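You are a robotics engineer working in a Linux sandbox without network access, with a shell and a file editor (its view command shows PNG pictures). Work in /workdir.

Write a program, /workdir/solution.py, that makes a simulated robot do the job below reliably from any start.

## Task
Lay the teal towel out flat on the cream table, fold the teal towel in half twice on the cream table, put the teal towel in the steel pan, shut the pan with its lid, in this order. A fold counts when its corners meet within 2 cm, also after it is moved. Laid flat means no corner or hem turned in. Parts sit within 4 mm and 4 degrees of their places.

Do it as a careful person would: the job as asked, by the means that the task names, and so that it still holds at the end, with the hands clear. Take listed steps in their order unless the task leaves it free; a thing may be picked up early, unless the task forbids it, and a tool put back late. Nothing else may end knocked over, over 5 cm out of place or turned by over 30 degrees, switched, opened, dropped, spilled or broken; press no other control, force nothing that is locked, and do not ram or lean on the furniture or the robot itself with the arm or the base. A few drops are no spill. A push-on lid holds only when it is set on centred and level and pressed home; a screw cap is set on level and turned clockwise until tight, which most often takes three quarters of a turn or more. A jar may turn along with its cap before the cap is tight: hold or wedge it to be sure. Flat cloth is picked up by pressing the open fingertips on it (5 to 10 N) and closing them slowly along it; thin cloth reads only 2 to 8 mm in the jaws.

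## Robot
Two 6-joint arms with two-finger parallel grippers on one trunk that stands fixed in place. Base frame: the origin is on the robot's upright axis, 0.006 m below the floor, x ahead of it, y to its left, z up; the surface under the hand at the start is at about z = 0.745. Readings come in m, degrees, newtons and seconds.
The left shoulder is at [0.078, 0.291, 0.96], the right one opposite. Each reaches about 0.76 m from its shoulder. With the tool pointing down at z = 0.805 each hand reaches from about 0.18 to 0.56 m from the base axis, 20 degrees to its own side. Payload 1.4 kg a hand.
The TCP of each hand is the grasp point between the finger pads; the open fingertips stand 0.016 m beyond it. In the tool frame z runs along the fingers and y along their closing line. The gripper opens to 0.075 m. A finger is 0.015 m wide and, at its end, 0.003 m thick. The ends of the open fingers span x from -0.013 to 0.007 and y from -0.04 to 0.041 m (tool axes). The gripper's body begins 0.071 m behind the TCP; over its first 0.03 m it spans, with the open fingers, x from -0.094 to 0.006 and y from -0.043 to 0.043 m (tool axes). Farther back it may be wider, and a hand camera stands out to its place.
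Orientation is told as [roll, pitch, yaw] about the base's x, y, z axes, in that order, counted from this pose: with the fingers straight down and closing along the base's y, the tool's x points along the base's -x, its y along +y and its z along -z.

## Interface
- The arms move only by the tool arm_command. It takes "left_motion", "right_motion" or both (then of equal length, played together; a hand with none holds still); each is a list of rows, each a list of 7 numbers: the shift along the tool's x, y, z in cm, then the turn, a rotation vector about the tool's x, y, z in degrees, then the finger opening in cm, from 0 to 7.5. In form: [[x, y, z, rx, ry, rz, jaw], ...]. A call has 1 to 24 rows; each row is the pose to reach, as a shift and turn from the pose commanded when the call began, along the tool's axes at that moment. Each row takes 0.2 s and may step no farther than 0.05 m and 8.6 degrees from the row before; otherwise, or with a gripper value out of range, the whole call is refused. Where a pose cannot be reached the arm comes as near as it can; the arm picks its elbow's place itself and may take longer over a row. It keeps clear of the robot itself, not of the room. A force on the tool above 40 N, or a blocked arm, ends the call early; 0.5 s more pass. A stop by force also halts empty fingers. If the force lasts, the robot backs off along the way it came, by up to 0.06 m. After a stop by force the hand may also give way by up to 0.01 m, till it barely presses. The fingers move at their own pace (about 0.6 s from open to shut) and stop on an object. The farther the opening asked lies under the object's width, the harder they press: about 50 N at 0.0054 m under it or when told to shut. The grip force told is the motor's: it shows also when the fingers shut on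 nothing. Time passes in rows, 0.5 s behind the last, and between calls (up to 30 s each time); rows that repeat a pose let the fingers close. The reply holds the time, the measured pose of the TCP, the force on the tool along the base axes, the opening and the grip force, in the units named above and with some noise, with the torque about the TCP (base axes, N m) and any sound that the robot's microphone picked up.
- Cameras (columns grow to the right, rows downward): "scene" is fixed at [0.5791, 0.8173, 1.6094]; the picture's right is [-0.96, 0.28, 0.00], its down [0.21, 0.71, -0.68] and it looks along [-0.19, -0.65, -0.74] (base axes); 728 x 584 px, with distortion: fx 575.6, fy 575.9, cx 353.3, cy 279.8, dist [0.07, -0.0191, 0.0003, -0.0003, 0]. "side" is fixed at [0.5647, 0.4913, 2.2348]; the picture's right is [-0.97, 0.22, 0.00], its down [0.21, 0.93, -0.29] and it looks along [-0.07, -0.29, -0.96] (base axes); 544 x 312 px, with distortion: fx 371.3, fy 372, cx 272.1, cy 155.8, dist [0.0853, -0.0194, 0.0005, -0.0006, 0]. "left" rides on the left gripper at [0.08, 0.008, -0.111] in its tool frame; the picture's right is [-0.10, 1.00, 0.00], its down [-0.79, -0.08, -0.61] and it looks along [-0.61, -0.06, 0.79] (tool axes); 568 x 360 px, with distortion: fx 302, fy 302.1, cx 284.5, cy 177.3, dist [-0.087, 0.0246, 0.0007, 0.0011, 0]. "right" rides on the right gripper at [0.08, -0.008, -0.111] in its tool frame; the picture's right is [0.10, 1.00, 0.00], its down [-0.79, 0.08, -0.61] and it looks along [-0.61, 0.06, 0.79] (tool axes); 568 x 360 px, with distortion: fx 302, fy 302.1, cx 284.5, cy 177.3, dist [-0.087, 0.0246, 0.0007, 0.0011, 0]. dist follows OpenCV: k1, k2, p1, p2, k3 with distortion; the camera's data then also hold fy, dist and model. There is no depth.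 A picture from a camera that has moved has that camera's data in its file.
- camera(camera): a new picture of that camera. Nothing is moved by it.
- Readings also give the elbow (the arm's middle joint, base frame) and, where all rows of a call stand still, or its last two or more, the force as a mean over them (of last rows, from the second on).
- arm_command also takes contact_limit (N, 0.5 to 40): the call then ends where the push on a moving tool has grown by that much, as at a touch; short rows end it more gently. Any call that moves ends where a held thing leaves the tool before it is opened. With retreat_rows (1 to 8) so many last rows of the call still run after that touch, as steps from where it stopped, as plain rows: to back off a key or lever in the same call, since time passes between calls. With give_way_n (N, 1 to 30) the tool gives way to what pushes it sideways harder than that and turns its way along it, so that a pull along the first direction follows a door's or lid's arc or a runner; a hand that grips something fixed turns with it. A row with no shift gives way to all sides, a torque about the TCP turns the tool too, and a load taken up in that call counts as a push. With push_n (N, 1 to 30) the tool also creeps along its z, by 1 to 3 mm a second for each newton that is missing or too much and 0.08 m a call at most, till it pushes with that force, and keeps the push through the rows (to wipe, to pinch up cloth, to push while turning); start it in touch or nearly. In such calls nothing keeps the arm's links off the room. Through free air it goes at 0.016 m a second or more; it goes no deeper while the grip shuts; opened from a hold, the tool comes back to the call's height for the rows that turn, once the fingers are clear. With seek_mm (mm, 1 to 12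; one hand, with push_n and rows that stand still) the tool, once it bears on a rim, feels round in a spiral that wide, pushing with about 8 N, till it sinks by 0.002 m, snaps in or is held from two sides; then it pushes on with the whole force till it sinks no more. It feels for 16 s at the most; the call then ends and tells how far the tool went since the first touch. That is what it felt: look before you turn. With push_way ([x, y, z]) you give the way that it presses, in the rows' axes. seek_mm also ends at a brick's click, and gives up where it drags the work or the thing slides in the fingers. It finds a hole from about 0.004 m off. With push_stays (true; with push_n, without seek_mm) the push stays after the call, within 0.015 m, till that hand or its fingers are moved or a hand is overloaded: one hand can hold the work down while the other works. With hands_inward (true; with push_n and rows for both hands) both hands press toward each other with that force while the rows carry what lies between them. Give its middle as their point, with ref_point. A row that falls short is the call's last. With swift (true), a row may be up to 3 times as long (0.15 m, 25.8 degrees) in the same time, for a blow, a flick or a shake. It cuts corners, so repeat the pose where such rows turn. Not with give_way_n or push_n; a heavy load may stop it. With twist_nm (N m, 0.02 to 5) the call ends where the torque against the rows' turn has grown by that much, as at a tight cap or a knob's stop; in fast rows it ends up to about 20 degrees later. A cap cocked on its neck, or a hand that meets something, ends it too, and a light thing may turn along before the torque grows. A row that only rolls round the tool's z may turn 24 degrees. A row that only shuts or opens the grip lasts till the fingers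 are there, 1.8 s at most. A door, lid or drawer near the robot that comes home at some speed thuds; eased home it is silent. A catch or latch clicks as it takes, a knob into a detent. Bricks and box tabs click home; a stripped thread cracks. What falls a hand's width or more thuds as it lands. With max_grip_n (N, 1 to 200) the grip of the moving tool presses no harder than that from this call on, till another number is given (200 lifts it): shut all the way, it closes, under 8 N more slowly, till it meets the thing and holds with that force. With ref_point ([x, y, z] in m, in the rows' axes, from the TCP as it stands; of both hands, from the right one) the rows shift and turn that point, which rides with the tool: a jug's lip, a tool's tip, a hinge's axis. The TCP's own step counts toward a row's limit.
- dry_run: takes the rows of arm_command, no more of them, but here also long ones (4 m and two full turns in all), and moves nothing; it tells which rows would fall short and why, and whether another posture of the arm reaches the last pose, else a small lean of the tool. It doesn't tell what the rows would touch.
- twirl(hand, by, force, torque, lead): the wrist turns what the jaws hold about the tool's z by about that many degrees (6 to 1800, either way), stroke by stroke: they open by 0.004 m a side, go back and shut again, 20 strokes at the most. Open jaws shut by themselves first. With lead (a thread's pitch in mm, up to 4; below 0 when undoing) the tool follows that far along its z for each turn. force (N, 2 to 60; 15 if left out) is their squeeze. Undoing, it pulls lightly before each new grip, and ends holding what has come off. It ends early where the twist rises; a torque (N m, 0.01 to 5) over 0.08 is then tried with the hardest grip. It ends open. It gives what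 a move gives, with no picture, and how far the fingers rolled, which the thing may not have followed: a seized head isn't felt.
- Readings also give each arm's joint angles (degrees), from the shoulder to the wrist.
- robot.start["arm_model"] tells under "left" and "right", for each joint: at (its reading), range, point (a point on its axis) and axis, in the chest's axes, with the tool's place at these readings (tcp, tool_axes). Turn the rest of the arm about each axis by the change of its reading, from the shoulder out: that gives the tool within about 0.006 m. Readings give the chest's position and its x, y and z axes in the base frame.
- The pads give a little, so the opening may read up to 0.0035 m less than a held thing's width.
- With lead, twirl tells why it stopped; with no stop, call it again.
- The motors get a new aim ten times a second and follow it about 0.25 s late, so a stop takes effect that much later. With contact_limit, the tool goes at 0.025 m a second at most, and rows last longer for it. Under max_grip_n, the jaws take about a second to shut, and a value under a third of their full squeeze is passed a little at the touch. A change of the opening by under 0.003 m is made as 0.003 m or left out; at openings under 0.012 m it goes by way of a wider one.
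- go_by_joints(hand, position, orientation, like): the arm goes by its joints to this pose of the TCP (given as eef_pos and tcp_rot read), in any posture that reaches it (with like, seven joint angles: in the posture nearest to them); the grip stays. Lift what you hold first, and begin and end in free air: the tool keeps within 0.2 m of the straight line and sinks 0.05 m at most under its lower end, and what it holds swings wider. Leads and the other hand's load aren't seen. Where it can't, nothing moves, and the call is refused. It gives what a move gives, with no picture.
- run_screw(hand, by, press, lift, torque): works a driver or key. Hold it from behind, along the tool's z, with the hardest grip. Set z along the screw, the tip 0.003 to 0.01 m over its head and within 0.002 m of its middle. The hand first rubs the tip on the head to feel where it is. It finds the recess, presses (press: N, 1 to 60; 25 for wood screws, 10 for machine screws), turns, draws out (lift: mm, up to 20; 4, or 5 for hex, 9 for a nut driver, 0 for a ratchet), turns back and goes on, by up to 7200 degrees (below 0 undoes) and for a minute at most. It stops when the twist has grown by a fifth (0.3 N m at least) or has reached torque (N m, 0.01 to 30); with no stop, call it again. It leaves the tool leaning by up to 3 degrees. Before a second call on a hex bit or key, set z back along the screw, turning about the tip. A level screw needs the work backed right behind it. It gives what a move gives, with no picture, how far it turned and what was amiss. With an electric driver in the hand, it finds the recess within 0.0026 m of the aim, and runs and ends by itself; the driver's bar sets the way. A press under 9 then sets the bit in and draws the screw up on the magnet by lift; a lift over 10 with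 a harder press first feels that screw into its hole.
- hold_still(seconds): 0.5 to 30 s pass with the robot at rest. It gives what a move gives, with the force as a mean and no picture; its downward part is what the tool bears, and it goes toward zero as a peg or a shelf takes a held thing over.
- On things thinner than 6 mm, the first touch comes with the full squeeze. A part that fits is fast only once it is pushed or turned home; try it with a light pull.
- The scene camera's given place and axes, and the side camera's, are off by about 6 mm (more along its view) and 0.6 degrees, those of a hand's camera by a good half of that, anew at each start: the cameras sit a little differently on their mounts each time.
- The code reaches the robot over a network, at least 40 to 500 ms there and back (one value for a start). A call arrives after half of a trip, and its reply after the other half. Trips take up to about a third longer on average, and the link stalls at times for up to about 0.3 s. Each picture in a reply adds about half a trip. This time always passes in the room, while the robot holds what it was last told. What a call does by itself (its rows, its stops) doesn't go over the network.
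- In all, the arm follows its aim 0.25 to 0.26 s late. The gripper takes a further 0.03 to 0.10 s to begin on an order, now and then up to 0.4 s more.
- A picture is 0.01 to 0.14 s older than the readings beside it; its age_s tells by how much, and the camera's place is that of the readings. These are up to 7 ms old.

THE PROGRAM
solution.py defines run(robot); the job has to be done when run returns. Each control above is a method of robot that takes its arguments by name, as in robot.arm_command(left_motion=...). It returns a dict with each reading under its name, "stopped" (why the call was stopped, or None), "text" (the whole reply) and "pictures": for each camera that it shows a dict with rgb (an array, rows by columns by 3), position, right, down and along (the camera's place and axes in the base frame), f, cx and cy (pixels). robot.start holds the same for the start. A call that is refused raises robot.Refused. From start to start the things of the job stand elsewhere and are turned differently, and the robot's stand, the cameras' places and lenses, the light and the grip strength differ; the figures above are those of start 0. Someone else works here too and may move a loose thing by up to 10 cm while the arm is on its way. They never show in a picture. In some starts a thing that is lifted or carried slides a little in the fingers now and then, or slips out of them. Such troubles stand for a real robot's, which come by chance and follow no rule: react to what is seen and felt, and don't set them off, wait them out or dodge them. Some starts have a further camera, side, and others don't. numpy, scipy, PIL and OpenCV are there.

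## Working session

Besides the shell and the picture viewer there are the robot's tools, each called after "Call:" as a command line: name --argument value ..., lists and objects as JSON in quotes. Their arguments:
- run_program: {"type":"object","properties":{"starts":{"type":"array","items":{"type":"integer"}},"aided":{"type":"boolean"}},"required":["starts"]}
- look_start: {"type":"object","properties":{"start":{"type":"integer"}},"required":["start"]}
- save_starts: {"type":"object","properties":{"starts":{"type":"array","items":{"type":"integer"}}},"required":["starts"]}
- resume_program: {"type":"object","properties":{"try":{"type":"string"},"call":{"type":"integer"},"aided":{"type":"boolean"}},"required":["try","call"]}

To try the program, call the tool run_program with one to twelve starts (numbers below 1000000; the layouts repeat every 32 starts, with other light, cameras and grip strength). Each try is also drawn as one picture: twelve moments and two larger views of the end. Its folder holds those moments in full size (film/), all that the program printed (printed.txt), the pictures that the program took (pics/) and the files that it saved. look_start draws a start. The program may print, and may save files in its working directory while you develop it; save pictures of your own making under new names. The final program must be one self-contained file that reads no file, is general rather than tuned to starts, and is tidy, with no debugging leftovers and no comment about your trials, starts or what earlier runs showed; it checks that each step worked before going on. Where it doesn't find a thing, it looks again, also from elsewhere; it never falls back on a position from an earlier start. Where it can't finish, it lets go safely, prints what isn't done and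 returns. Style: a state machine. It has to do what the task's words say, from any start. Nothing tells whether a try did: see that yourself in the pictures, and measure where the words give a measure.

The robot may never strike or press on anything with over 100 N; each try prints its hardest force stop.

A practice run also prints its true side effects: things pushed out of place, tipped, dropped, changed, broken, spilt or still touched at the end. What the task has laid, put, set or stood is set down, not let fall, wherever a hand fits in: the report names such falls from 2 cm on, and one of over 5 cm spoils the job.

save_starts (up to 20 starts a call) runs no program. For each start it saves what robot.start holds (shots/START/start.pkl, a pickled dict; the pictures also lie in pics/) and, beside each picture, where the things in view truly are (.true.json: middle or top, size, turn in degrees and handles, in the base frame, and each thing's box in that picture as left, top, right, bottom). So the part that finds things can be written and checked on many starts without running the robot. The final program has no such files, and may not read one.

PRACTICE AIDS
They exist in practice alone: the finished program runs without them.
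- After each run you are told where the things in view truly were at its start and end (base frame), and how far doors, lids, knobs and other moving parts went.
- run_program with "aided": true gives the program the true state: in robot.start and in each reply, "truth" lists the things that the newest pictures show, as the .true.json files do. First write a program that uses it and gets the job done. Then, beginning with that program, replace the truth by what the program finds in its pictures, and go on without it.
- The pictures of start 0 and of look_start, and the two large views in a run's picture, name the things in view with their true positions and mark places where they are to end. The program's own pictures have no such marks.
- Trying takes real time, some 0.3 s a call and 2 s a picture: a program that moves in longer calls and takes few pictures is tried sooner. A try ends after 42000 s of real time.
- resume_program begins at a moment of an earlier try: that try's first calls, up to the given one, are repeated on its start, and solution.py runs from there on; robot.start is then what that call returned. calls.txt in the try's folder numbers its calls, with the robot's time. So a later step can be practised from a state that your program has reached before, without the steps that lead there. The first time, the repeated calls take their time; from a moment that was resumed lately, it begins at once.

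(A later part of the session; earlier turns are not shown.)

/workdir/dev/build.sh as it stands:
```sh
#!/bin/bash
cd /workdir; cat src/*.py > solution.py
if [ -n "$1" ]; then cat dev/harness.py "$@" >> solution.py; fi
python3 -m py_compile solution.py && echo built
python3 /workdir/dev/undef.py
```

```bash
cd /workdir && cat src/80_job.py
```

```text
# ---------------------------------------------------------------- the job

class State(Enum):
    CALIBRATE = auto()
    CLEAR_SITE = auto()
    INSPECT = auto()
    GRAB = auto()
    TAKE_TAIL = auto()
    HAND_OVER = auto()
    STRETCH = auto()
    TAKE_FLAP = auto()
    TAKE_HEM = auto()
    LAY_OUT = auto()
    SMOOTH = auto()
    FOLD_ONCE = auto()
    FOLD_AGAIN = auto()
    STOW = auto()
    CHECK_PAN = auto()
    FETCH_LID = auto()
    SHUT_PAN = auto()
    CHECK_LID = auto()
    FREE_LID = auto()
    RECOVER = auto()
    GIVE_UP = auto()
    DONE = auto()


class Job:
    """The state machine. Each state is the method of its name, which gives the next state."""

    MOST_VISITS = 40
    LEAST_HANG, DIAGONAL_HANG = 0.27, 0.445
    FOLDING_GRIP, STOWING_GRIP = 0.048, 0.064  # how far from its open corner an end is gripped

    def __init__(self, robot):
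        self.body = Body(robot)
        self.scene = Scene(self.body)
        self.hands = Hands(self.body, self.scene)
        self.lid = Lid(self.body, self.scene, self.hands)
        self.state = State.CALIBRATE
        self.visits = Counter()
        self.failures = []        # the states that have failed, in their order
        self.site = None          # where the towel is worked on
        self.shape = None         # the towel as it was last inspected
        self.folds = 0            # how many folds it should have
        self.holder = None        # the hand that has held it longer
        self.hang = 0.0           # how far it hung from that hand
        self.tails = 0            # how many lowest corners were taken since it was picked up
        self.hems = []            # the long sides by which it has been laid out: 1 the far one, -1 the near one
        self.corner = None        # where the corners of the lower layers lay at the second fold
        self.missed = []          # where the towel was last tried to be picked up
        self.smoothed = self.stowed = False

    def run(self):
        while self.state is not State.DONE:
            self.visits[self.state] += 1
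            if self.visits[self.state] > self.MOST_VISITS:
                self.state = State.GIVE_UP
            try:
                self.state = getattr(self, self.state.name.lower())()
            except StepFailed as failure:
                print(f"{self.state.name}: {failure}")
                self.failures.append(self.state)
                self.state = State.RECOVER

    # ---- helpers

    def both(self, *steps, aside=0.0):
        """Ways for both hands from steps of (x on the site, height, span between the hands), no farther than they reach."""
        def places(x, height, span):
            pair = {hand: self.site.to_base([x, aside + SIDE[hand] * span / 2, height]) for hand in HANDS}
            too_far = x > -0.1 and any(length(pair[hand] - SHOULDER[hand]) > 0.71 for hand in HANDS)
            return places(x - 0.01, height, span) if too_far else pair

        return {hand: np.array([places(*step)[hand] for step in steps]) for hand in HANDS}

    def pointing(self, degrees):
        """Yaws that make held corners point outward, by that angle from straight ahead."""
        return {hand: self.site.yaw + SIDE[hand] * degrees * DEG + self.hands.corner_yaw[hand] for hand in HANDS}

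    def outline(self, pictures, height, whole=False):
        return Outline(pictures, self.scene.table_z + height, self.site.p, 0.65, whole)

    def hanging_length(self, hand):
        """How far the towel hangs down from a hand, as the other hand sees it; the scene camera adds depth."""
        body, tip, other = self.body, self.body.tip(hand), OTHER[hand]
        body.travel({other: np.r_[bearing(tip - SHOULDER[other]), WATCHING]}, JAW_OPEN)
        body.wait(1.0)
        pictures, grid = [body.look(name) for name in ("scene", other)], plan_grid(tip, 0, 0.12, 0.008)
        depth = (grid - tip[:2]) @ unit((tip - pictures[1].camera.p)[:2])
        for drop in np.arange(0.52, 0.15, -0.005):
            afar, close = (sample(p.towel, p.project(at_height(grid, tip[2] - drop))) > 0 for p in pictures)
            if np.sum(close & (afar & (depth < 0.06) | (np.abs(depth + 0.03) < 0.01))) >= 4:
                dbg("hang", mm(drop), mm(tip - true_corners()[true_corners()[:, 2].argmin()]))
                return max(drop, self.LEAST_HANG)
        return self.LEAST_HANG

    # ---- states: getting ready

    def calibrate(self):
        self.scene.calibrate()
        return State.CLEAR_SITE

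    def clear_site(self):
        """Choose where to work, and move the lid aside if it is in the way."""
        scene = self.scene
        picture = scene.overview((scene.places["lid"].p + scene.places["pan"].p) / 2)
        self.site = choose_site(scene.table, scene.places["pan"])
        move = self.lid.plan_parking(self.site, self.outline([picture], 0.025, whole=True))
        if move is None:
            return State.INSPECT
        self.lid.shift(move)
        return State.CLEAR_SITE

    def inspect(self):
        """See how the towel lies, and decide from that what comes next."""
        scene, site = self.scene, self.site
        pictures = [scene.overview(site.p)]
        if self.folds < 2:
            pictures += [scene.view(hand, site.to_base([-0.03, SIDE[hand] * 0.14, 0]), 0.4) for hand in HANDS]
        else:
            pictures += [scene.view("right", self.corner, 0.3)]
        self.shape = shape = Shape(scene.survey(pictures, CLOTH / 2 * 2 ** self.folds, site.p), site.yaw)
        dbg_shape(shape)
        self.folds = next((folds for folds in range(self.folds, 0, -1) if shape.is_neat(folds)), 0)
        if self.folds:
            return State.FOLD_AGAIN if self.folds == 1 else State.STOW
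        if length(choose_site(scene.table, scene.places["pan"]).p - site.p) > 0.025:
            return State.CLEAR_SITE
        if abs(shape.yaw - site.yaw) < 20 * DEG:
            if not self.smoothed and shape.outline.area > 0.112 and min(shape.widths) < 0.285:
                return State.SMOOTH
            if shape.is_neat(0):
                return State.FOLD_ONCE
        return State.TAKE_HEM if abs(shape.yaw - site.yaw) < 45 * DEG and shape.open_hem(self.hems) else State.GRAB

    # ---- states: spreading the towel

    def grab(self):
        """Pinch the heap where it sticks out and a hand gets at it easily; failing that, anywhere."""
        outline, hands = self.shape.outline, self.hands
        tips = [outline.tip(heading(angle)) for angle in np.arange(0, 360, 30) * DEG]
        inner = [(spot, None) for spot in outline.cells[::len(outline.cells) // 40 + 1] if outline.angle_at(spot, 0.025) > 6]

        def cost(option):
            hand, (spot, out) = option
            crowding = max(0.0, 0.06 - abs(outside(self.scene.places["pan"], OUTER_HALF, spot)))
            overhang = max(0.0, outside(self.scene.table, TABLE_HALF, spot) + 0.02)
            return (0.1 * outline.angle_at(spot) + (out is None) + abs(length(spot - SHOULDER[hand][:2]) - 0.36)
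                    + 5 * (crowding + overhang + max(0.0, 0.26 - spot[0]))
                    + 0.6 * sum(length(spot - tried) < 0.05 for tried in self.missed))

        for hand, (spot, out) in sorted(itertools.product(HANDS, tips + inner), key=cost):
            if hands.gets_at(hand, spot if out is None else spot - 0.04 * out):
                self.missed.append(spot)
                self.body.travel({OTHER[hand]: rest_posture(OTHER[hand], 10 * DEG)})
                if out is None:
                    hands.pinch_spot(hand, spot)
                else:
                    hands.pinch_tip(hand, spot, out)
                self.holder, self.tails, self.missed = hand, 0, []
                return State.TAKE_TAIL
        raise StepFailed("the towel is out of reach")

    def take_tail(self):
        """Let the towel hang, trail its lowest corner out on the table, and pinch that with the other hand."""
        body, hands, site, hand, other = self.body, self.hands, self.site, self.holder, OTHER[self.holder]
        side, shoulder = SIDE[hand], SHOULDER[hand][:2]
        homeward = np.clip(-side * site.p[1] - 0.03, 0, 0.12)
        start, end = site.to_base([[-0.04, side * (y + homeward), 0] for y in (-0.17, 0.2)])[:, :2]
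        start = shoulder + (start - shoulder) * min(1.0, 0.6 / length(start - shoulder))
        way, middle = unit(end - start), 0.65 * start + 0.35 * end
        hands.carry({hand: [body.tip(hand) + UP * 0.05] + [at_height(middle, site.p[2] + z) for z in (0.36, 0.57)]},
                    0.5, self.pointing(135))
        self.hang = self.hanging_length(hand)
        body.travel({other: rest_posture(other, 15 * DEG)})
        travel = np.linspace(0, length(end - start), 4)
        heights = np.sqrt(np.maximum((self.hang + np.array([0.04, -0.03, -0.035, -0.035])) ** 2 - travel ** 2, 0.12 ** 2))
        path = np.column_stack([start + travel[:, None] * way, site.p[2] + heights])
        hands.carry({hand: np.vstack([path, at_height(end, site.p[2] + min(heights[-1], 0.19))])}, 0.6)

        def tail():
            return self.outline([self.scene.view(other, start + 0.08 * way, 0.33)], CLOTH, whole=True).tip(-way)

        self.tails += 1
        if self.hang > self.DIAGONAL_HANG or self.tails > 1:
            tip, out = tail()
            if length(tip - end) > 0.27:
                hands.pinch_lone_tip(other, tip, out)
                return State.STRETCH
        hands.carry({hand: [at_height(end + 0.02 * way, site.p[2] + 0.035)]})
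        hands.let_go({hand: UP * 0.12})
        body.travel({hand: rest_posture(hand, 15 * DEG)}, JAW_OPEN)
        hands.pinch_lone_tip(other, *tail())
        self.holder = other
        return State.TAKE_TAIL

    def hand_over(self):
        """Go on with the corner just taken, and give up the older grip."""
        old, new = self.holder, OTHER[self.holder]
        side = SIDE[old]
        self.hands.carry({new: self.site.to_base([[-0.04, -side * 0.05, 0.36]]),
                          old: self.site.to_base([[-0.04, side * 0.15, 0.36 - 0.4 * self.hang]])}, yaws=self.pointing(135))
        self.hands.let_go({old: self.site.axes @ [0, side * 0.09, 0.03]})
        self.body.travel({old: rest_posture(old, 10 * DEG)}, JAW_OPEN)
        self.holder = new
        return State.TAKE_TAIL

    def stretch(self):
        """Pull the towel taut between the hands: the span tells whether they hold opposite corners."""
        self.hands.carry(self.both((-0.06, 0.28, 0.3), (-0.11, 0.3, 0.36)), yaws=self.pointing(110))
        span = self.hands.tighten(0.55)
        dbg("span", span)
        if span > 0.465:
            return State.TAKE_FLAP
        return State.HAND_OVER if self.tails < 5 else State.RECOVER

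    def take_flap(self):
        """Lay the towel down along its diagonal, and move one hand to the corner of the half that lies on top."""
        body, site = self.body, self.site
        span = length(body.tip("left") - body.tip("right"))
        self.hands.carry(self.both((-0.13, 0.25, span), (-0.03, 0.18, span), (0.14, 0.04, span)))
        pictures = [body.look(name) for name in HANDS + ("scene",)]
        outline, ends = self.outline(pictures, CLOTH), {hand: body.tip(hand)[:2] for hand in HANDS}
        along = unit(ends["left"] - ends["right"])
        outs = {hand: unit(leftward(along) + SIDE[hand] * 0.25 * along) for hand in HANDS}
        tips = {hand: sum(ends.values()) / 2 + 0.185 * leftward(along) + SIDE[hand] * 0.097 * along for hand in HANDS}
        for hand in HANDS:
            with suppress(StepFailed):
                corner = outline.corner(outs[hand], tips[hand], 0.08)
                if np.all(length(outline.cut_off - corner) > 0.012):
                    tips[hand] = corner

        def contrast(hand):
            way = unit(ends[OTHER[hand]] - SIDE[hand] * 0.03 * along - tips[hand])
            return sum(hem_contrast(p, site.p[2] + 1.5 * CLOTH, tips[hand] + 0.14 * way, tips[hand] + 0.24 * way) for p in pictures)

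        hand = max(HANDS, key=contrast)
        dbg("contrast", np.array([contrast(h) for h in HANDS], float))
        self.hands.let_go({hand: site.axes @ [0, SIDE[hand] * 0.03, 0.1]})
        self.hands.pinch_tip(hand, tips[hand], outs[hand])
        self.hems = [-1]
        return State.LAY_OUT

    def take_hem(self):
        """Pinch both corners of a long side that lies open."""
        hem = self.shape.open_hem(self.hems)
        self.hems.append(hem)
        for hand in HANDS:
            out = unit(hem * self.shape.across + SIDE[hand] * self.shape.along)
            self.hands.pinch_tip(hand, self.shape.corners[hem, SIDE[hand]], out)
        return State.LAY_OUT

    def lay_out(self):
        """Let the towel hang from a long side, draw it out over the table, and smooth the held corners."""
        hands, hem = self.hands, self.hems[-1]
        hands.carry(self.both((0, 0.2, 0.31), (0.03 - 0.14 * hem, 0.34, 0.33)), 0.6, self.pointing(90 - 45 * hem))
        span = hands.tighten(0.47)
        dbg("span", span)
        if not 0.33 < span < 0.43:
            raise StepFailed("the hands don't hold a long side")
        steps = ((-0.21, 0.3), (-0.2, 0.26), (-0.12, 0.23), (-0.02, 0.185), (0.075, 0.1), (0.15, 0.02))
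        hands.carry(self.both(*[(0.035 + x * hem, height, span) for x, height in steps]), 0.5)
        hands.put_down({hand: (self.site.axes @ [hem * 0.03, SIDE[hand] * 0.025, 0])[:2] for hand in HANDS})
        self.smoothed = False
        return State.INSPECT

    def smooth(self):
        """Draw the corners of one long side outward, which takes the last ridges out."""
        shape = self.shape
        side = 1 if self.site.from_base(at_height(shape.centre, 0))[0] < 0.01 else -1
        self.hands.smooth({hand: shape.corners[side, SIDE[hand]] - 0.022 * (side * shape.across + SIDE[hand] * shape.along) for hand in HANDS},
                          {hand: 0.035 * side * shape.across + 0.012 * SIDE[hand] * shape.along for hand in HANDS})
        self.smoothed = True
        return State.INSPECT

    # ---- states: folding

    def fold_once(self):
        """Lift the towel by the middles of its short sides, so that it hangs doubled, and draw it down on the table."""
        body, hands, corners = self.body, self.hands, self.shape.corners
        for hand in HANDS:
            hands.pinch_middle(hand, corners[-1, SIDE[hand]], corners[1, SIDE[hand]])
        span = length(body.tip("left") - body.tip("right"))
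        room = {name: outside(place, OUTER_HALF, border(self.site.p, self.site.yaw, TOWEL_HALF)).min()
                for name, place in self.scene.places.items()}
        aside = -max(0.0, min(0.065 - room["lid"], room["pan"] - 0.012))
        hands.carry(self.both((0.02, 0.12, span), (0.07, 0.2, span), aside=aside), 0.5,
                    {hand: self.site.yaw - SIDE[hand] * np.pi / 2 for hand in HANDS})
        span = hands.tighten(0.46)
        # While the hems land, the fingers point ahead; else the upper layer, on the inside of the bend, comes out longer.
        steps = np.array([(0.13, 0.17, 80), (0.12, 0.14, 80), (0.05, 0.115, 80), (-0.02, 0.085, 55), (-0.1, 0.04, 15), (-0.15, 0.012, 0)])
        hands.carry(self.both(*[(x, height, span) for x, height, _ in steps], aside=aside), 0.4,
                    tipping=np.outer(steps[:, 2] * DEG, -self.site.axes[:, 1]))
        hands.let_go({hand: self.site.axes @ [0, SIDE[hand] * 0.01, 0.1] for hand in HANDS})
        self.folds = 1
        return State.INSPECT

    def plan_second_fold(self, out):
        """The left hand's grip, and how far it has to drag the towel for both hands to work at its right end."""
        z, inward = self.scene.table_z, leftward(out)
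        left_end, right_end = (self.shape.corners[1, j] + inward * self.FOLDING_GRIP for j in (1, -1))
        for lean in np.array([0, 5, -5, 10, 15, 20, 25, 30]) * DEG:
            grip, next_grip = (EndGrip(hand, lean, self.FOLDING_GRIP) for hand in HANDS)
            drags = [drag for drag in np.arange(0, 0.36, 0.01)
                     if self.hands.fits("left", tip_pose(at_height(right_end + out * drag, z + 0.02), grip.axes(bearing(out), -20)), 0.045)
                     and all(self.hands.fits("right", pose, JAW_OPEN) for pose in next_grip.closing(right_end + out * drag, -out, z))]
            if len(drags) > 2 and all(self.hands.fits("left", pose, JAW_OPEN) for pose in grip.closing(left_end, out, z)):
                return grip, np.mean(drags)
        raise StepFailed("the towel lies out of reach for the second fold")

    def fold_again(self):
        """Lay the left end of the doubled towel on its right end."""
        body, hands, corners = self.body, self.hands, self.shape.corners
        out = unit(corners[1, 1] - corners[1, -1])
        inward, angle = leftward(out), bearing(out)
        grip, drag = self.plan_second_fold(out)

        def right_corner(near):
            return self.outline([body.look("right")], 1.5 * CLOTH).corner(-out - inward, near, 0.1)

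        self.scene.view("right", corners[1, -1] + 0.03 * out, 0.3)
        corner, edge = hands.take_end(grip, corners[1, 1], out, 2)
        before = right_corner(corners[1, -1])
        start = body.tip("left")[:2]
        taut = (start + out * 0.04, 0.02, angle, grip.TILT)
        hands.carry_end(grip, [(start, 0.025, angle, grip.TILT), taut], 0.5)
        depth = (edge + right_corner(before) - before - body.tip("left")[:2]) @ out
        top = (corners[1, -1] + inward * grip.from_corner + out * (drag + 0.3), 0.21, angle, 0)
        hands.carry_end(grip, [taut, (0.7 * taut[0] + 0.3 * top[0], 0.11, angle, 15), top], 0.5)
        target = corners[1, -1] + out * drag
        target = self.outline([self.scene.view("right", target, 0.3)], 1.5 * CLOTH).corner(-out - inward, target, 0.12)
        dbg("fold2", round(grip.lean / DEG), drag, "depth", mm(depth), "aside", mm((start - corner) @ inward), "open", body.opening("left"))
        body.travel({"right": rest_posture("right", 10 * DEG)})
        goal = target + inward * ((start - corner) @ inward) + out * (np.clip(depth, 0.01, 0.04) - 0.012)
        hands.carry_end(grip, [top] + [(goal + out * way, height, angle, tilt) for way, height, tilt in
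                                       ((0.128, 0.14, -8), (0.048, 0.07, -16), (0.013, 0.035, -20), (0, 0.02, -20))], 0.4)
        body.move({"left": [(body.aimed_pose("left").shifted(at_height(-0.02 * out, 0)), 0.045), (None, 0.045)]}, 0.25)
        hands.carry_end(grip, [(goal - out * way, height, angle, tilt) for way, height, tilt in
                               ((0.02, 0.02, -20), (0.05, 0.024, -8), (0.05, 0.11, 0))], 0.3)
        self.folds, self.corner = 2, target
        return State.INSPECT

    # ---- states: the pan

    def plan_stowing(self, out, pan):
        """The right hand's grip as it is made and as it is in the pan, and the last step of its way there."""
        hands, z = self.hands, self.scene.table_z
        edge = self.shape.corners[1, -1] - leftward(out) * self.STOWING_GRIP
        grips = [EndGrip("right", lean * DEG, self.STOWING_GRIP) for lean in sorted(range(-20, 36, 5), key=abs)]
        takes = [grip for grip in grips if all(hands.fits("right", pose, JAW_OPEN) for pose in grip.closing(edge, out, z))]
        square = bearing(pan.p - SHOULDER["right"]) - np.pi / 2
        options = itertools.product(grips, (20, 15, 25, 10, 30, 0), (0.016, 0.026, 0.036), (0.07, 0.056),
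                                    [square + wrap(pan.yaw + quarter - square) for quarter in (-np.pi / 2, np.pi / 2)])
        for grip, tilt, height, way, angle in sorted(options, key=lambda o: (
                abs(o[0].lean / DEG) + 0.7 * abs(o[1] - 20) + 1000 * o[2] - 200 * o[3] + abs(o[4] - square))):
            spot = pan.p[:2] + way * heading(angle) + (TOWEL_HALF[0] / 2 - grip.from_corner) * leftward(heading(angle))
            if takes and hands.fits("right", tip_pose(at_height(spot, z + height), grip.axes(angle, tilt)), 0.04):
                return takes[0], grip, (spot, height, angle, tilt)
        raise StepFailed("the hand finds no way from the towel into the pan")

    def stow(self):
        """Carry the folded towel by its open end, and lay it down along the pan."""
        body, hands, out = self.body, self.hands, -self.shape.along
        body.travel({"left": rest_posture("left", 30 * DEG)})
        pan = self.scene.find("pan")
        take, grip, (spot, height, angle, tilt) = self.plan_stowing(out, pan)
        dbg("stow", take.lean / DEG, grip.lean / DEG, spot, height, angle / DEG, tilt)
        hands.take_end(take, self.shape.corners[1, -1], out, 4)
        dbg_end("up", bearing(out))
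        start, first, way = body.tip("right")[:2], bearing(out), heading(angle)
        middle = spot - way * ((spot - pan.p[:2]) @ way)
        over = (middle - 0.05 * way, 0.28, angle, 0)
        hands.carry_end(take, [(start, 0.025, first, grip.TILT), (start - 0.01 * out, 0.12, first, 22),
                               (start, 0.27, first, 12), over], 0.5)
        if self.scene.has_moved("pan"):
            raise StepFailed("the pan has been moved")
        dbg_end("hang", angle)
        hands.carry_end(grip, [over, (middle - 0.125 * way, 0.2, angle, 0), (middle - 0.065 * way, 0.15, angle, 0),
                               (spot - 0.055 * way, 0.08, angle, tilt / 2), (spot, height, angle, tilt)], 0.5)
        pose = body.aimed_pose("right")
        body.move({"right": [(pose.shifted(at_height(along * way, up)), 0.04) for along, up in
                             ((-0.008, 0.007), (-0.008, 0.007), (0.012, 0.01), (0.04, 0.06))]}, 0.25)
        hands.carry({"right": [body.tip("right") + UP * 0.08]})
        dbg_end("laid", angle)
        return State.CHECK_PAN

    def check_pan(self):
        """All of the towel has to lie inside the pan, still folded."""
        pan = self.scene.find("pan")
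        picture = self.scene.view("right", pan.p, 0.4)
        for wall in SOLIDS["pan"]:
            picture.hide_hull(pan.to_base(box_corners(wall + [[-0.003], [0.003]])))
        picture.towel &= ~picture.hidden
        outline = self.outline([picture], 3 * CLOTH)
        shape = Shape(outline, pan.yaw)
        dbg_shape(shape)
        self.stowed = outside(pan, OUTER_HALF, outline.cells).max() < 0 and 0.024 < outline.area < 0.038
        if self.stowed:
            return State.FETCH_LID
        self.folds = 0
        return State.INSPECT

    def fetch_lid(self):
        """Bring the lid to where one hand can take it to the pan with ease."""
        self.scene.find("lid")
        direct = self.lid.plan_to_pan()
        if direct and (direct.cost < 0.8 or direct.hand == self.scene.nearer_hand(direct.goal.p)):
            return State.SHUT_PAN
        self.lid.shift(self.lid.plan_relay())
        return State.FETCH_LID

    def shut_pan(self):
        self.body.travel({"left": rest_posture("left", 30 * DEG)})
        self.scene.find("pan")
        move = self.lid.plan_to_pan()
        if move is None:
            return State.FETCH_LID
        self.lid.shut(move)
        return State.CHECK_LID

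    def check_lid(self):
        """The lid was felt to sink home; see that it has stayed there, and take the hands clear."""
        knob = self.lid.knob_over_pan()
        dbg_final()
        if knob is not None and length((knob - self.scene.places["pan"].p)[:2]) > 0.025:
            return State.FREE_LID
        for hand in HANDS:
            self.body.draw_in(hand)
        return State.DONE

    def free_lid(self):
        """If the lid has come to lie on the pan without being seated, take it back to the table."""
        knob = None if self.lid.lies_on_table() else self.lid.knob_over_pan()
        if knob is not None:
            pan = self.scene.places["pan"].p
            self.lid.take_off(knob, pan + 0.39 * unit(at_height([0.4, 0.1] - pan[:2], 0)))
        return State.FETCH_LID

    # ---- states: when something went wrong

    def recover(self):
        """Put down what is held, draw the arms in, and go on from what has been done so far."""
        self.free_hands()
        if self.scene.table is None:
            return State.CALIBRATE
        if self.stowed:
            return State.FREE_LID
        if len(self.failures) > 2 and len(set(self.failures[-3:])) == 1:
            self.folds = 0
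        return State.CLEAR_SITE if self.folds == 0 else State.INSPECT

    def give_up(self):
        self.free_hands()
        steps = ("lay the towel out flat and fold it", "fold it again", "put it in the pan", "shut the pan")
        print("Not done: " + "; ".join(steps[self.folds + self.stowed:]))
        return State.DONE

    def free_hands(self):
        """First the empty hands, so that they are out of the way of the others."""
        body = self.body
        holding = [hand for hand in HANDS if body.holds(hand)]
        self.withdraw([hand for hand in HANDS if hand not in holding])
        with suppress(StepFailed):
            if holding and body.opening(holding[0]) > Lid.KNOB_WIDTHS[0]:
                self.lid.put_back(holding[0])
            elif holding:
                self.put_back(holding)
        self.withdraw(holding)

    def withdraw(self, hands):
        for hand in hands:
            with suppress(StepFailed):
                self.hands.let_go({hand: UP * max(0.01, self.scene.table_z + 0.16 - self.body.tip(hand)[2])})
        for hand in hands:
            self.body.draw_in(hand)

    def put_back(self, holding):
        """Lay the towel down on the site."""
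        ways = self.both(*(((0, 0.45, -0.2), (0, 0.03, 0.26)) if len(holding) == 1 else
                           ((-0.02, 0.3, 0.24), (0.02, 0.03, 0.24))))
        self.hands.carry({hand: np.vstack([self.body.tip(hand) + UP * 0.05, ways[hand]]) for hand in holding}, 0.5)


def run(robot):
    Job(robot).run()
```

```bash
cd /workdir && dev/build.sh dev/exp_b.py dev/job.py && cat src/70_cloth.py
```

```text
built
undefined set() set() unused set()


# ---------------------------------------------------------------- handling cloth

def finger_pose(point, axes, out, jaw):
    """The pose that has the tip of the finger on the side out at the point."""
    return tip_pose(point, axes).shifted(-axes[:, 1] * np.sign(axes[:2, 1] @ out) * (jaw / 2 + 0.003))


@dataclass
class EndGrip:
    """A grip across the end of a folded towel. The left hand takes left ends, the right hand right ends."""
    hand: str
    lean: float
    from_corner: float

    TILT, DEPTH = 28, 0.032

    def axes(self, out_angle, tilt):
        """For an end that points that way; tilt (degrees) points the fingers into the towel."""
        return tool_axes(out_angle - SIDE[self.hand] * np.pi / 2, self.lean, -SIDE[self.hand] * tilt * DEG)

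    def closing(self, edge, out, z):
        """The poses in which the fingers begin and finish closing."""
        return [finger_pose(at_height(edge + out * beyond, z), self.axes(bearing(out), self.TILT), out, jaw)
                for beyond, jaw in ((0.012, JAW_OPEN), (-self.DEPTH, 0.0))]


class Hands:
    """Pinching, carrying and letting go of cloth."""

    PINCH_JAW, HOVER, SQUEEZE = 0.045, 0.09, 40
    FIRM, THICK = 0.0022, 0.0068

    def __init__(self, body, scene):
        self.body, self.scene = body, scene
        self.corner_yaw = dict.fromkeys(HANDS, np.pi)  # each hand's yaw, from the way in which its corner points

    def fits(self, hand, pose, jaw):
        return (all(self.body.reaches(hand, pose.shifted(UP * rise)) for rise in (-0.015, 0.04))
                and self.scene.gap_to_things(pose, jaw) > 0.006)

    def grip_pose(self, hand, spot, yaw, freedom=90):
        """A pose with both fingertips on the spot, as near to that yaw, or else to its opposite, as can be."""
        point = at_height(spot, self.scene.floor(spot))
        options = itertools.product((0, 180), range(-freedom, freedom + 1, 15), range(-32, 41, 4))
        for flip, swerve, lean in sorted(options, key=lambda o: 0.1 * o[0] + abs(o[1]) + 2.5 * abs(o[2])):
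            pose = tip_pose(point, tool_axes(yaw + (flip + swerve) * DEG, lean * DEG))
            if self.fits(hand, pose, self.PINCH_JAW) and all(
                    self.body.has_room(hand, pose.shifted(-back * pose.axes[:, 2])) for back in (0, self.HOVER)):
                return pose
        raise StepFailed("a part of the towel is out of reach")

    def gets_at(self, hand, spot):
        point, yaw = at_height(spot, self.scene.floor(spot)), bearing(spot - SHOULDER[hand][:2])
        return any(self.fits(hand, tip_pose(point, tool_axes(yaw, lean * DEG)), self.PINCH_JAW) for lean in range(-32, 41, 8))

    def hover(self, hand, grip, height=CLOTH):
        """Bring the open hand over a grip, and see the towel from there."""
        spot = grip.to_base(TIP)
        self.body.go_to(hand, grip.shifted(-self.HOVER * grip.axes[:, 2]), JAW_OPEN)
        return Outline([self.body.look(hand)], spot[2] + height - CLOTH / 2, spot, 0.3)

    def press(self, hand, grip, jaw, slide=np.zeros(3), force=8):
        """Press the open fingertips on the table, shut them slowly, and rise a little."""
        body = self.body
        push = {"push_n": force, "push_way": (-grip.axes[2]).tolist(), "max_grip_n": self.SQUEEZE}
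        body.go_to(hand, grip.shifted(UP * 0.04), jaw)
        body.sink(hand, grip, jaw, (0.025, 0.016, 0.008, 0.0))
        body.play({hand: [(None, jaw)] * 4}, **push)
        start = body.aimed_pose(hand)
        rows = [(start.shifted(share * slide), (1 - share) * jaw) for share in np.arange(1, 9) / 8]
        for _ in range(3):
            if body.play({hand: rows}, **push):
                break
            rows = [(None, body.opening(hand) / 2), (None, 0.0), (None, 0.0)]
        self.ease_off(hand, grip.p[2] + slide[2] + 0.025)
        return body.opening(hand) > self.FIRM

    def ease_off(self, hand, z):
        """Rise from a press, which has moved the aim down by an unknown way."""
        body = self.body
        goal = Pose(at_height(body.pose(hand).p, z), body.aimed_pose(hand).axes)
        body.aim[hand] = Pose(at_height(body.aim[hand].p, body.read_pose(hand).p[2] - 0.015), body.aim[hand].axes)
        for _ in range(3):
            body.move({hand: [(goal, 0.0)]}, 0.4)
            if body.pose(hand).p[2] > z - 0.008:
                break

    def carrying_pose(self, hand, point, yaw, tip_over):
        """As near to that yaw as the wrist turns, and higher than the point if a thing is in the way."""
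        radial = bearing(point - SHOULDER[hand])
        axes = turn(tip_over) @ tool_axes(radial + np.clip(wrap(yaw - radial), -100 * DEG, 100 * DEG))
        for rise in np.arange(0, 0.1, 0.01):
            pose = self.body.reaching_pose(hand, point + UP * rise, axes)
            if self.scene.gap_to_things(pose, 0.05) > 0.008:
                break
        return pose

    def carry(self, ways, speed=0.7, yaws=None, tipping=None):
        """Take the fingertips through points, turning each hand to its yaw by the end.

        The hands are upright, unless tipping gives a rotation vector for each point.
        """
        body, paths = self.body, {}
        for hand, way in ways.items():
            points = refined(np.vstack([body.aimed_pose(hand).to_base(TIP), way]))
            tips = np.zeros_like(points) if tipping is None else refined(np.vstack([np.zeros(3), tipping]))
            radial = bearing(points[[0, -1]] - SHOULDER[hand])
            ends = np.array([body.yaw(hand), body.yaw(hand) if yaws is None else yaws[hand]])
            turning = np.linspace(*(radial + wrap(ends - radial)), len(points) + 1)[1:]
            paths[hand] = [self.carrying_pose(hand, *step) for step in zip(points, turning, tips)]
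        self.guide(paths, speed)

    def carry_end(self, grip, steps, speed):
        """Take a gripped end through steps of (place, height, way in which the end points, tilt in degrees)."""
        rows = refined(np.array([np.r_[xy, self.scene.table_z + height, angle, tilt] for xy, height, angle, tilt in steps]))
        self.guide({grip.hand: [self.body.reaching_pose(grip.hand, row[:3], grip.axes(*row[3:])) for row in rows]}, speed)

    def guide(self, paths, speed):
        """Go through poses without losing what is held."""
        held = [hand for hand in HANDS if self.body.holds(hand)]
        done = self.body.move({hand: [(pose, None) for pose in paths[hand]] for hand in paths}, speed)
        if not all(self.body.holds(hand) for hand in held):
            raise StepFailed("something slipped out of the fingers")
        if not done:
            raise StepFailed("an arm was held up")

    def tighten(self, most):
        """Part the hands until the towel between them holds them back; gives the span that keeps it just taut."""
        body = self.body
        while True:
            aimed = body.aimed_pose("left").to_base(TIP) - body.aimed_pose("right").to_base(TIP)
            span = length(body.tip("left") - body.tip("right"))
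            if length(aimed) > min(most, span + 0.02):
                return span + 0.008
            parted = body.play({hand: [(body.aimed_pose(hand).shifted(SIDE[hand] * 0.007 * unit(aimed)), None)] for hand in HANDS})
            if not parted or not all(map(body.holds, HANDS)):
                raise StepFailed("the towel slipped")

    def let_go(self, aways, jaw=0.05):
        """Open these hands and take each away by its shift."""
        body = self.body
        body.move({hand: [(None, jaw / 2), (None, jaw), (body.aimed_pose(hand).shifted(away / 3), jaw)]
                   for hand, away in aways.items()}, 0.4)
        self.carry({hand: [body.tip(hand) + away * 2 / 3] for hand, away in aways.items()})

    def put_down(self, strokes, first_jaw=0.0, last_jaw=PINCH_JAW):
        """Lower the fingertips onto the cloth, open them there while each hand makes its stroke, and rise."""
        body, paths = self.body, {}
        for hand, stroke in strokes.items():
            pose = body.aimed_pose(hand)
            sunk = self.scene.floor(body.tip(hand)) - 0.003 - pose.to_base(TIP)[2]
            paths[hand] = [(pose, None)]
            for share in np.linspace(0, 1, 7):
                step, jaw = pose.shifted(at_height(share * stroke, sunk)), np.interp(share, (0, 0.7), (first_jaw, last_jaw))
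                paths[hand].append((step if self.scene.gap_to_things(step, jaw) > 0.003 else paths[hand][-1][0], jaw))
        body.play(paths, 0.4)
        body.move({hand: [(path[-1][0].shifted(UP * rise), None) for rise in (0.02, 0.1)] for hand, path in paths.items()}, 0.6)

    def pinch_spot(self, hand, spot):
        grip = self.grip_pose(hand, spot, bearing(spot - SHOULDER[hand][:2]))
        self.hover(hand, grip)
        if not self.press(hand, grip, self.PINCH_JAW):
            raise StepFailed("the fingers didn't get hold of the towel")

    def pinch_tip(self, hand, tip, out):
        """Pinch a corner that sticks out, looking again from just above it; gives the corner as last seen."""
        for inset, twist in ((0.04, 0), (0.047, 0), (0.04, 45), (0.045, 90)):
            for _ in range(3):
                seen = tip
                tip, out = self.hover(hand, self.grip_pose(hand, tip - out * inset, bearing(-out))).tip(out, tip)
                if length(tip - seen) < 0.02:
                    break
            if self.press(hand, self.grip_pose(hand, tip - out * inset, bearing(-out) + twist * DEG), self.PINCH_JAW):
                self.corner_yaw[hand] = self.body.yaw(hand) - bearing(out)
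                return tip, out
        raise StepFailed("the fingers didn't get hold of a corner")

    def pinch_lone_tip(self, hand, tip, out):
        """As pinch_tip; if other layers come with the corner, draw it out from under them and pinch it anew."""
        tip, out = self.pinch_tip(hand, tip, out)
        if self.body.opening(hand) > self.THICK:
            self.put_down({hand: 0.03 * out}, 0.03)
            tip, out = self.hover(hand, self.grip_pose(hand, tip - 0.02 * out, bearing(-out))).tip(out, tip)
            self.smooth({hand: tip - 0.014 * out}, {hand: 0.05 * out})
            self.pinch_tip(hand, tip + 0.03 * out, out)

    def pinch_middle(self, hand, near, far):
        """Pinch the hem halfway between two corners."""
        along = unit(far - near)
        out = SIDE[hand] * leftward(along)
        for inset in (0.017, 0.022):
            outline = self.hover(hand, self.grip_pose(hand, (near + far) / 2 - inset * out, bearing(-out), 0))
            near, far = outline.corner(out - along, near), outline.corner(out + along, far)
            spot = outline.edge(out, (near + far) / 2) - inset * out
            if self.press(hand, self.grip_pose(hand, spot, bearing(-out), 0), self.PINCH_JAW):
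                return
        raise StepFailed("the fingers didn't get hold of a hem")

    def smooth(self, spots, strokes):
        """Set the fingertips on these spots of the towel and draw them along."""
        for hand, spot in spots.items():
            grip = self.grip_pose(hand, spot, bearing(spot - SHOULDER[hand][:2]))
            self.body.go_to(hand, grip.shifted(UP * 0.04), 0.01)
        self.put_down(strokes, 0.01, 0.01)

    def take_end(self, grip, corner, out, layers):
        """Close the fingers across an end near its open corner, one under all layers and one on top."""
        inward = SIDE[grip.hand] * leftward(out)
        spot = corner + inward * grip.from_corner
        upright = tip_pose(at_height(spot, self.scene.table_z), grip.axes(bearing(out), 0))
        outline = self.hover(grip.hand, upright, layers * CLOTH)
        corner = outline.corner(out - inward, corner)
        edge = outline.edge(out, corner + inward * grip.from_corner)
        start, end = grip.closing(edge, out, self.scene.table_z)
        if not self.press(grip.hand, start, JAW_OPEN, end.p - start.p, 6):
            raise StepFailed("the fingers didn't get hold of the towel's end")
        return corner, edge
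```

Call:
run_program --starts '[0,1,2,3,6,7,8,12,13,14,20,21]' --aided true

```text
start 0: the program ran to its end; ended at 1710 s after 838 calls; force stops 0; side effects: none; picture: runs/054_start0/film.png
truly, at the start (base frame, m): teal towel middle [0.449, 0.132, 0.768], its own corners [[0.499, 0.223, 0.75], [0.488, 0.058, 0.748], [0.531, 0.117, 0.781], [0.306, 0.186, 0.748]], 26% lying open; cream table top [0.546, 0.077, 0.745], turned -91.0 degrees; steel pan top [0.512, -0.255, 0.749], turned 117.0 degrees; steel pan middle [0.512, -0.255, 0.775], turned 117.0 degrees; clear pan lid middle [0.457, 0.4, 0.765], turned -9.0 degrees
truly, at the end (base frame, m): teal towel middle [0.356, 0.158, 0.757], its own corners [[0.414, 0.041, 0.758], [0.419, 0.051, 0.753], [0.414, 0.049, 0.748], [0.413, 0.056, 0.765]], 26% lying open; cream table top [0.546, 0.077, 0.745], turned -91.0 degrees; steel pan top [0.512, -0.255, 0.749], turned 117.0 degrees; steel pan middle [0.512, -0.255, 0.775], turned 117.0 degrees; clear pan lid middle [0.373, 0.588, 0.765], turned 89.0 degrees

start 1: the program ran to its end; ended at 1704 s after 979 calls; force stops 0; side effects: none; picture: runs/054_start1/film.png
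truly, at the start (base frame, m): teal towel middle [0.364, 0.027, 0.758], its own corners [[0.459, 0.082, 0.742], [0.357, -0.034, 0.739], [0.39, 0.007, 0.799], [0.259, 0.131, 0.74]], 28% lying open; cream table top [0.472, 0.017, 0.737], turned -96.0 degrees; steel pan top [0.435, -0.306, 0.741], turned -156.0 degrees; steel pan middle [0.435, -0.306, 0.767], turned -156.0 degrees; clear pan lid middle [0.51, 0.393, 0.757], turned 53.0 degrees
truly, at the end (base frame, m): teal towel middle [0.451, -0.293, 0.757], its own corners [[0.528, -0.369, 0.744], [0.55, -0.367, 0.746], [0.542, -0.377, 0.743], [0.537, -0.355, 0.744]], 26% lying open; cream table top [0.472, 0.017, 0.737], turned -96.0 degrees; steel pan top [0.435, -0.306, 0.741], turned -156.0 degrees; steel pan middle [0.435, -0.306, 0.767], turned -156.0 degrees; clear pan lid middle [0.356, 0.543, 0.757], turned 90.0 degrees

start 2: the program ran to its end; ended at 1722 s after 978 calls; force stops 0; side effects: none; picture: runs/054_start2/film.png
truly, at the start (base frame, m): teal towel middle [0.397, 0.07, 0.757], its own corners [[0.495, 0.107, 0.74], [0.384, -0.011, 0.738], [0.442, 0.024, 0.786], [0.316, 0.199, 0.739]], 26% lying open; cream table top [0.478, 0.038, 0.736], turned -87.0 degrees; steel pan top [0.319, -0.289, 0.74], turned -176.0 degrees; steel pan middle [0.319, -0.289, 0.766], turned -176.0 degrees; clear pan lid middle [0.394, 0.478, 0.756], turned 11.0 degrees
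truly, at the end (base frame, m): teal towel middle [0.346, 0.18, 0.748], its own corners [[0.404, 0.07, 0.739], [0.41, 0.084, 0.756], [0.407, 0.065, 0.751], [0.412, 0.074, 0.745]], 26% lying open; cream table top [0.478, 0.038, 0.736], turned -87.0 degrees; steel pan top [0.319, -0.289, 0.74], turned -176.0 degrees; steel pan middle [0.319, -0.289, 0.766], turned -176.0 degrees; clear pan lid middle [0.398, 0.559, 0.756], turned 92.0 degrees

start 3: the program ran to its end; ended at 1709 s after 981 calls; force stops 0; side effects: none; picture: runs/054_start3/film.png
truly, at the start (base frame, m): teal towel middle [0.302, 0.071, 0.758], its own corners [[0.372, 0.149, 0.739], [0.316, -0.012, 0.737], [0.381, 0.042, 0.751], [0.17, 0.146, 0.737]], 24% lying open; cream table top [0.473, 0.071, 0.734], turned -84.0 degrees; steel pan top [0.463, -0.233, 0.738], turned -96.0 degrees; steel pan middle [0.463, -0.233, 0.764], turned -96.0 degrees; clear pan lid middle [0.3, 0.407, 0.754], turned 34.0 degrees
truly, at the end (base frame, m): teal towel middle [0.428, 0.139, 0.753], its own corners [[0.376, 0.037, 0.737], [0.377, 0.333, 0.737], [0.383, 0.199, 0.737], [0.572, 0.076, 0.74]], 34% lying open; cream table top [0.473, 0.071, 0.734], turned -84.0 degrees; steel pan top [0.463, -0.233, 0.738], turned -96.0 degrees; steel pan middle [0.463, -0.233, 0.764], turned -96.0 degrees; clear pan lid middle [0.344, 0.542, 0.754], turned 92.0 degrees

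start 6: the program ran to its end; ended at 1710 s after 988 calls; force stops 0; side effects: face towel is still touched; picture: runs/054_start6/film.png
truly, at the start (base frame, m): teal towel middle [0.446, 0.102, 0.765], its own corners [[0.538, 0.165, 0.749], [0.473, 0.026, 0.755], [0.47, 0.082, 0.807], [0.335, 0.195, 0.746]], 26% lying open; cream table top [0.537, 0.115, 0.743], turned -87.0 degrees; steel pan top [0.464, -0.326, 0.747], turned 12.0 degrees; steel pan middle [0.464, -0.326, 0.773], turned 12.0 degrees; clear pan lid middle [0.502, 0.563, 0.763], turned -61.0 degrees
truly, at the end (base frame, m): teal towel middle [0.438, 0.139, 0.747], its own corners [[0.586, 0.364, 0.746], [0.558, -0.063, 0.745], [0.294, -0.079, 0.768], [0.288, 0.354, 0.746]], 97% lying open; cream table top [0.537, 0.115, 0.743], turned -87.0 degrees; steel pan top [0.464, -0.326, 0.747], turned 12.0 degrees; steel pan middle [0.464, -0.326, 0.773], turned 12.0 degrees; clear pan lid middle [0.367, 0.602, 0.763], turned -83.0 degrees

start 7: the program ran to its end; ended at 1706 s after 978 calls; force stops 0; side effects: face towel is still touched; picture: runs/054_start7/film.png
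truly, at the start (base frame, m): teal towel middle [0.386, -0.153, 0.769], its own corners [[0.486, -0.11, 0.754], [0.371, -0.227, 0.751], [0.387, -0.162, 0.812], [0.295, -0.033, 0.751]], 29% lying open; cream table top [0.479, -0.13, 0.748], turned -104.0 degrees; steel pan top [0.417, -0.47, 0.752], turned 159.0 degrees; steel pan middle [0.417, -0.47, 0.778], turned 159.0 degrees; clear pan lid middle [0.438, 0.25, 0.768], turned 63.0 degrees
truly, at the end (base frame, m): teal towel middle [0.416, 0.061, 0.764], its own corners [[0.366, -0.145, 0.788], [0.413, 0.114, 0.753], [0.346, 0.233, 0.752], [0.43, 0.028, 0.751]], 39% lying open; cream table top [0.479, -0.13, 0.748], turned -104.0 degrees; steel pan top [0.417, -0.47, 0.752], turned 159.0 degrees; steel pan middle [0.417, -0.47, 0.778], turned 159.0 degrees; clear pan lid middle [0.431, 0.422, 0.768], turned 71.0 degrees

start 8: the program ran to its end; ended at 1703 s after 955 calls; force stops 0; side effects: none; picture: runs/054_start8/film.png
truly, at the start (base frame, m): teal towel middle [0.359, 0.004, 0.754], its own corners [[0.449, 0.057, 0.735], [0.354, -0.08, 0.734], [0.424, -0.041, 0.757], [0.253, 0.111, 0.734]], 25% lying open; cream table top [0.524, 0.01, 0.731], turned -84.0 degrees; steel pan top [0.532, -0.296, 0.735], turned 1.0 degrees; steel pan middle [0.532, -0.296, 0.761], turned 1.0 degrees; clear pan lid middle [0.536, 0.352, 0.751], turned 111.0 degrees
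truly, at the end (base frame, m): teal towel middle [0.435, 0.124, 0.734], its own corners [[0.593, -0.093, 0.734], [0.525, 0.308, 0.734], [0.279, 0.346, 0.735], [0.3, -0.1, 0.738]], 97% lying open; cream table top [0.524, 0.01, 0.731], turned -84.0 degrees; steel pan top [0.532, -0.296, 0.735], turned 1.0 degrees; steel pan middle [0.532, -0.296, 0.761], turned 1.0 degrees; clear pan lid middle [0.401, 0.515, 0.751], turned 96.0 degrees

start 12: the program ran to its end; ended at 1710 s after 1068 calls; force stops 0; side effects: face towel is still touched; picture: runs/054_start12/film.png
truly, at the start (base frame, m): teal towel middle [0.359, 0.009, 0.757], its own corners [[0.448, 0.074, 0.743], [0.373, -0.072, 0.739], [0.388, -0.008, 0.803], [0.244, 0.102, 0.739]], 28% lying open; cream table top [0.509, 0.016, 0.736], turned -89.0 degrees; steel pan top [0.5, -0.321, 0.74], turned -63.0 degrees; steel pan middle [0.5, -0.321, 0.766], turned -63.0 degrees; clear pan lid middle [0.411, 0.368, 0.756], turned 151.0 degrees
truly, at the end (base frame, m): teal towel middle [0.388, -0.009, 0.753], its own corners [[0.414, 0.158, 0.739], [0.358, -0.144, 0.739], [0.363, -0.23, 0.739], [0.339, 0.14, 0.741]], 31% lying open; cream table top [0.509, 0.016, 0.736], turned -89.0 degrees; steel pan top [0.5, -0.321, 0.74], turned -63.0 degrees; steel pan middle [0.5, -0.321, 0.766], turned -63.0 degrees; clear pan lid middle [0.416, 0.511, 0.756], turned 92.0 degrees

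start 13: the program ran to its end; ended at 1744 s after 990 calls; force stops 1, the hardest at 40 N; side effects: none; picture: runs/054_start13/film.png
truly, at the start (base frame, m): teal towel middle [0.403, -0.096, 0.769], its own corners [[0.509, -0.074, 0.752], [0.396, -0.17, 0.757], [0.444, -0.146, 0.795], [0.339, 0.039, 0.749]], 26% lying open; cream table top [0.46, -0.186, 0.746], turned -103.0 degrees; steel pan top [0.393, -0.519, 0.75], turned 102.0 degrees; steel pan middle [0.393, -0.519, 0.776], turned 102.0 degrees; clear pan lid middle [0.473, 0.18, 0.766], turned -21.0 degrees
truly, at the end (base frame, m): teal towel middle [0.347, -0.093, 0.753], its own corners [[0.407, -0.317, 0.755], [0.415, 0.128, 0.762], [0.405, 0.133, 0.749], [0.411, -0.314, 0.751]], 51% lying open; cream table top [0.46, -0.186, 0.746], turned -103.0 degrees; steel pan top [0.393, -0.519, 0.75], turned 102.0 degrees; steel pan middle [0.393, -0.519, 0.776], turned 102.0 degrees; clear pan lid middle [0.402, 0.365, 0.766], turned 69.0 degrees

start 14: the program ran to its end; ended at 1706 s after 1021 calls; force stops 0; side effects: none; picture: runs/054_start14/film.png
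truly, at the start (base frame, m): teal towel middle [0.532, 0.026, 0.765], its own corners [[0.613, 0.097, 0.749], [0.549, -0.054, 0.746], [0.578, 0.008, 0.802], [0.413, 0.112, 0.746]], 26% lying open; cream table top [0.637, 0.024, 0.743], turned -87.0 degrees; steel pan top [0.669, -0.333, 0.747], turned 59.0 degrees; steel pan middle [0.669, -0.333, 0.773], turned 59.0 degrees; clear pan lid middle [0.563, 0.357, 0.763], turned -147.0 degrees
truly, at the end (base frame, m): teal towel middle [0.471, 0.103, 0.746], its own corners [[0.618, -0.116, 0.752], [0.615, 0.324, 0.746], [0.32, 0.324, 0.749], [0.322, -0.122, 0.746]], 100% lying open; cream table top [0.637, 0.024, 0.743], turned -87.0 degrees; steel pan top [0.669, -0.333, 0.747], turned 59.0 degrees; steel pan middle [0.669, -0.333, 0.773], turned 59.0 degrees; clear pan lid middle [0.431, 0.509, 0.763], turned -87.0 degrees

start 20: the program ran to its end; ended at 1709 s after 870 calls; force stops 0; side effects: none; picture: runs/054_start20/film.png
truly, at the start (base frame, m): teal towel middle [0.373, 0.063, 0.757], its own corners [[0.44, 0.149, 0.74], [0.406, -0.012, 0.737], [0.422, 0.055, 0.793], [0.24, 0.125, 0.738]], 26% lying open; cream table top [0.477, 0.082, 0.735], turned -76.0 degrees; steel pan top [0.567, -0.218, 0.739], turned -179.0 degrees; steel pan middle [0.567, -0.218, 0.765], turned -179.0 degrees; clear pan lid middle [0.321, 0.413, 0.755], turned 166.0 degrees
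truly, at the end (base frame, m): teal towel middle [0.356, 0.165, 0.746], its own corners [[0.414, 0.053, 0.738], [0.418, 0.069, 0.755], [0.422, 0.054, 0.75], [0.426, 0.055, 0.745]], 27% lying open; cream table top [0.477, 0.082, 0.735], turned -76.0 degrees; steel pan top [0.567, -0.218, 0.739], turned -179.0 degrees; steel pan middle [0.567, -0.218, 0.765], turned -179.0 degrees; clear pan lid middle [0.441, 0.56, 0.755], turned 91.0 degrees

start 21: the program ran to its end; ended at 1704 s after 955 calls; force stops 0; side effects: none; picture: runs/054_start21/film.png
truly, at the start (base frame, m): teal towel middle [0.498, 0.032, 0.767], its own corners [[0.586, 0.095, 0.75], [0.508, -0.049, 0.748], [0.543, 0.01, 0.804], [0.388, 0.129, 0.748]], 26% lying open; cream table top [0.602, 0.02, 0.745], turned -93.0 degrees; steel pan top [0.546, -0.378, 0.749], turned 118.0 degrees; steel pan middle [0.546, -0.378, 0.775], turned 118.0 degrees; clear pan lid middle [0.534, 0.382, 0.765], turned 104.0 degrees
truly, at the end (base frame, m): teal towel middle [0.382, 0.167, 0.758], its own corners [[0.436, 0.057, 0.748], [0.455, 0.069, 0.765], [0.45, 0.052, 0.759], [0.448, 0.058, 0.753]], 26% lying open; cream table top [0.602, 0.02, 0.745], turned -93.0 degrees; steel pan top [0.546, -0.378, 0.749], turned 118.0 degrees; steel pan middle [0.546, -0.378, 0.775], turned 118.0 degrees; clear pan lid middle [0.437, 0.526, 0.765], turned 87.0 degrees
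```

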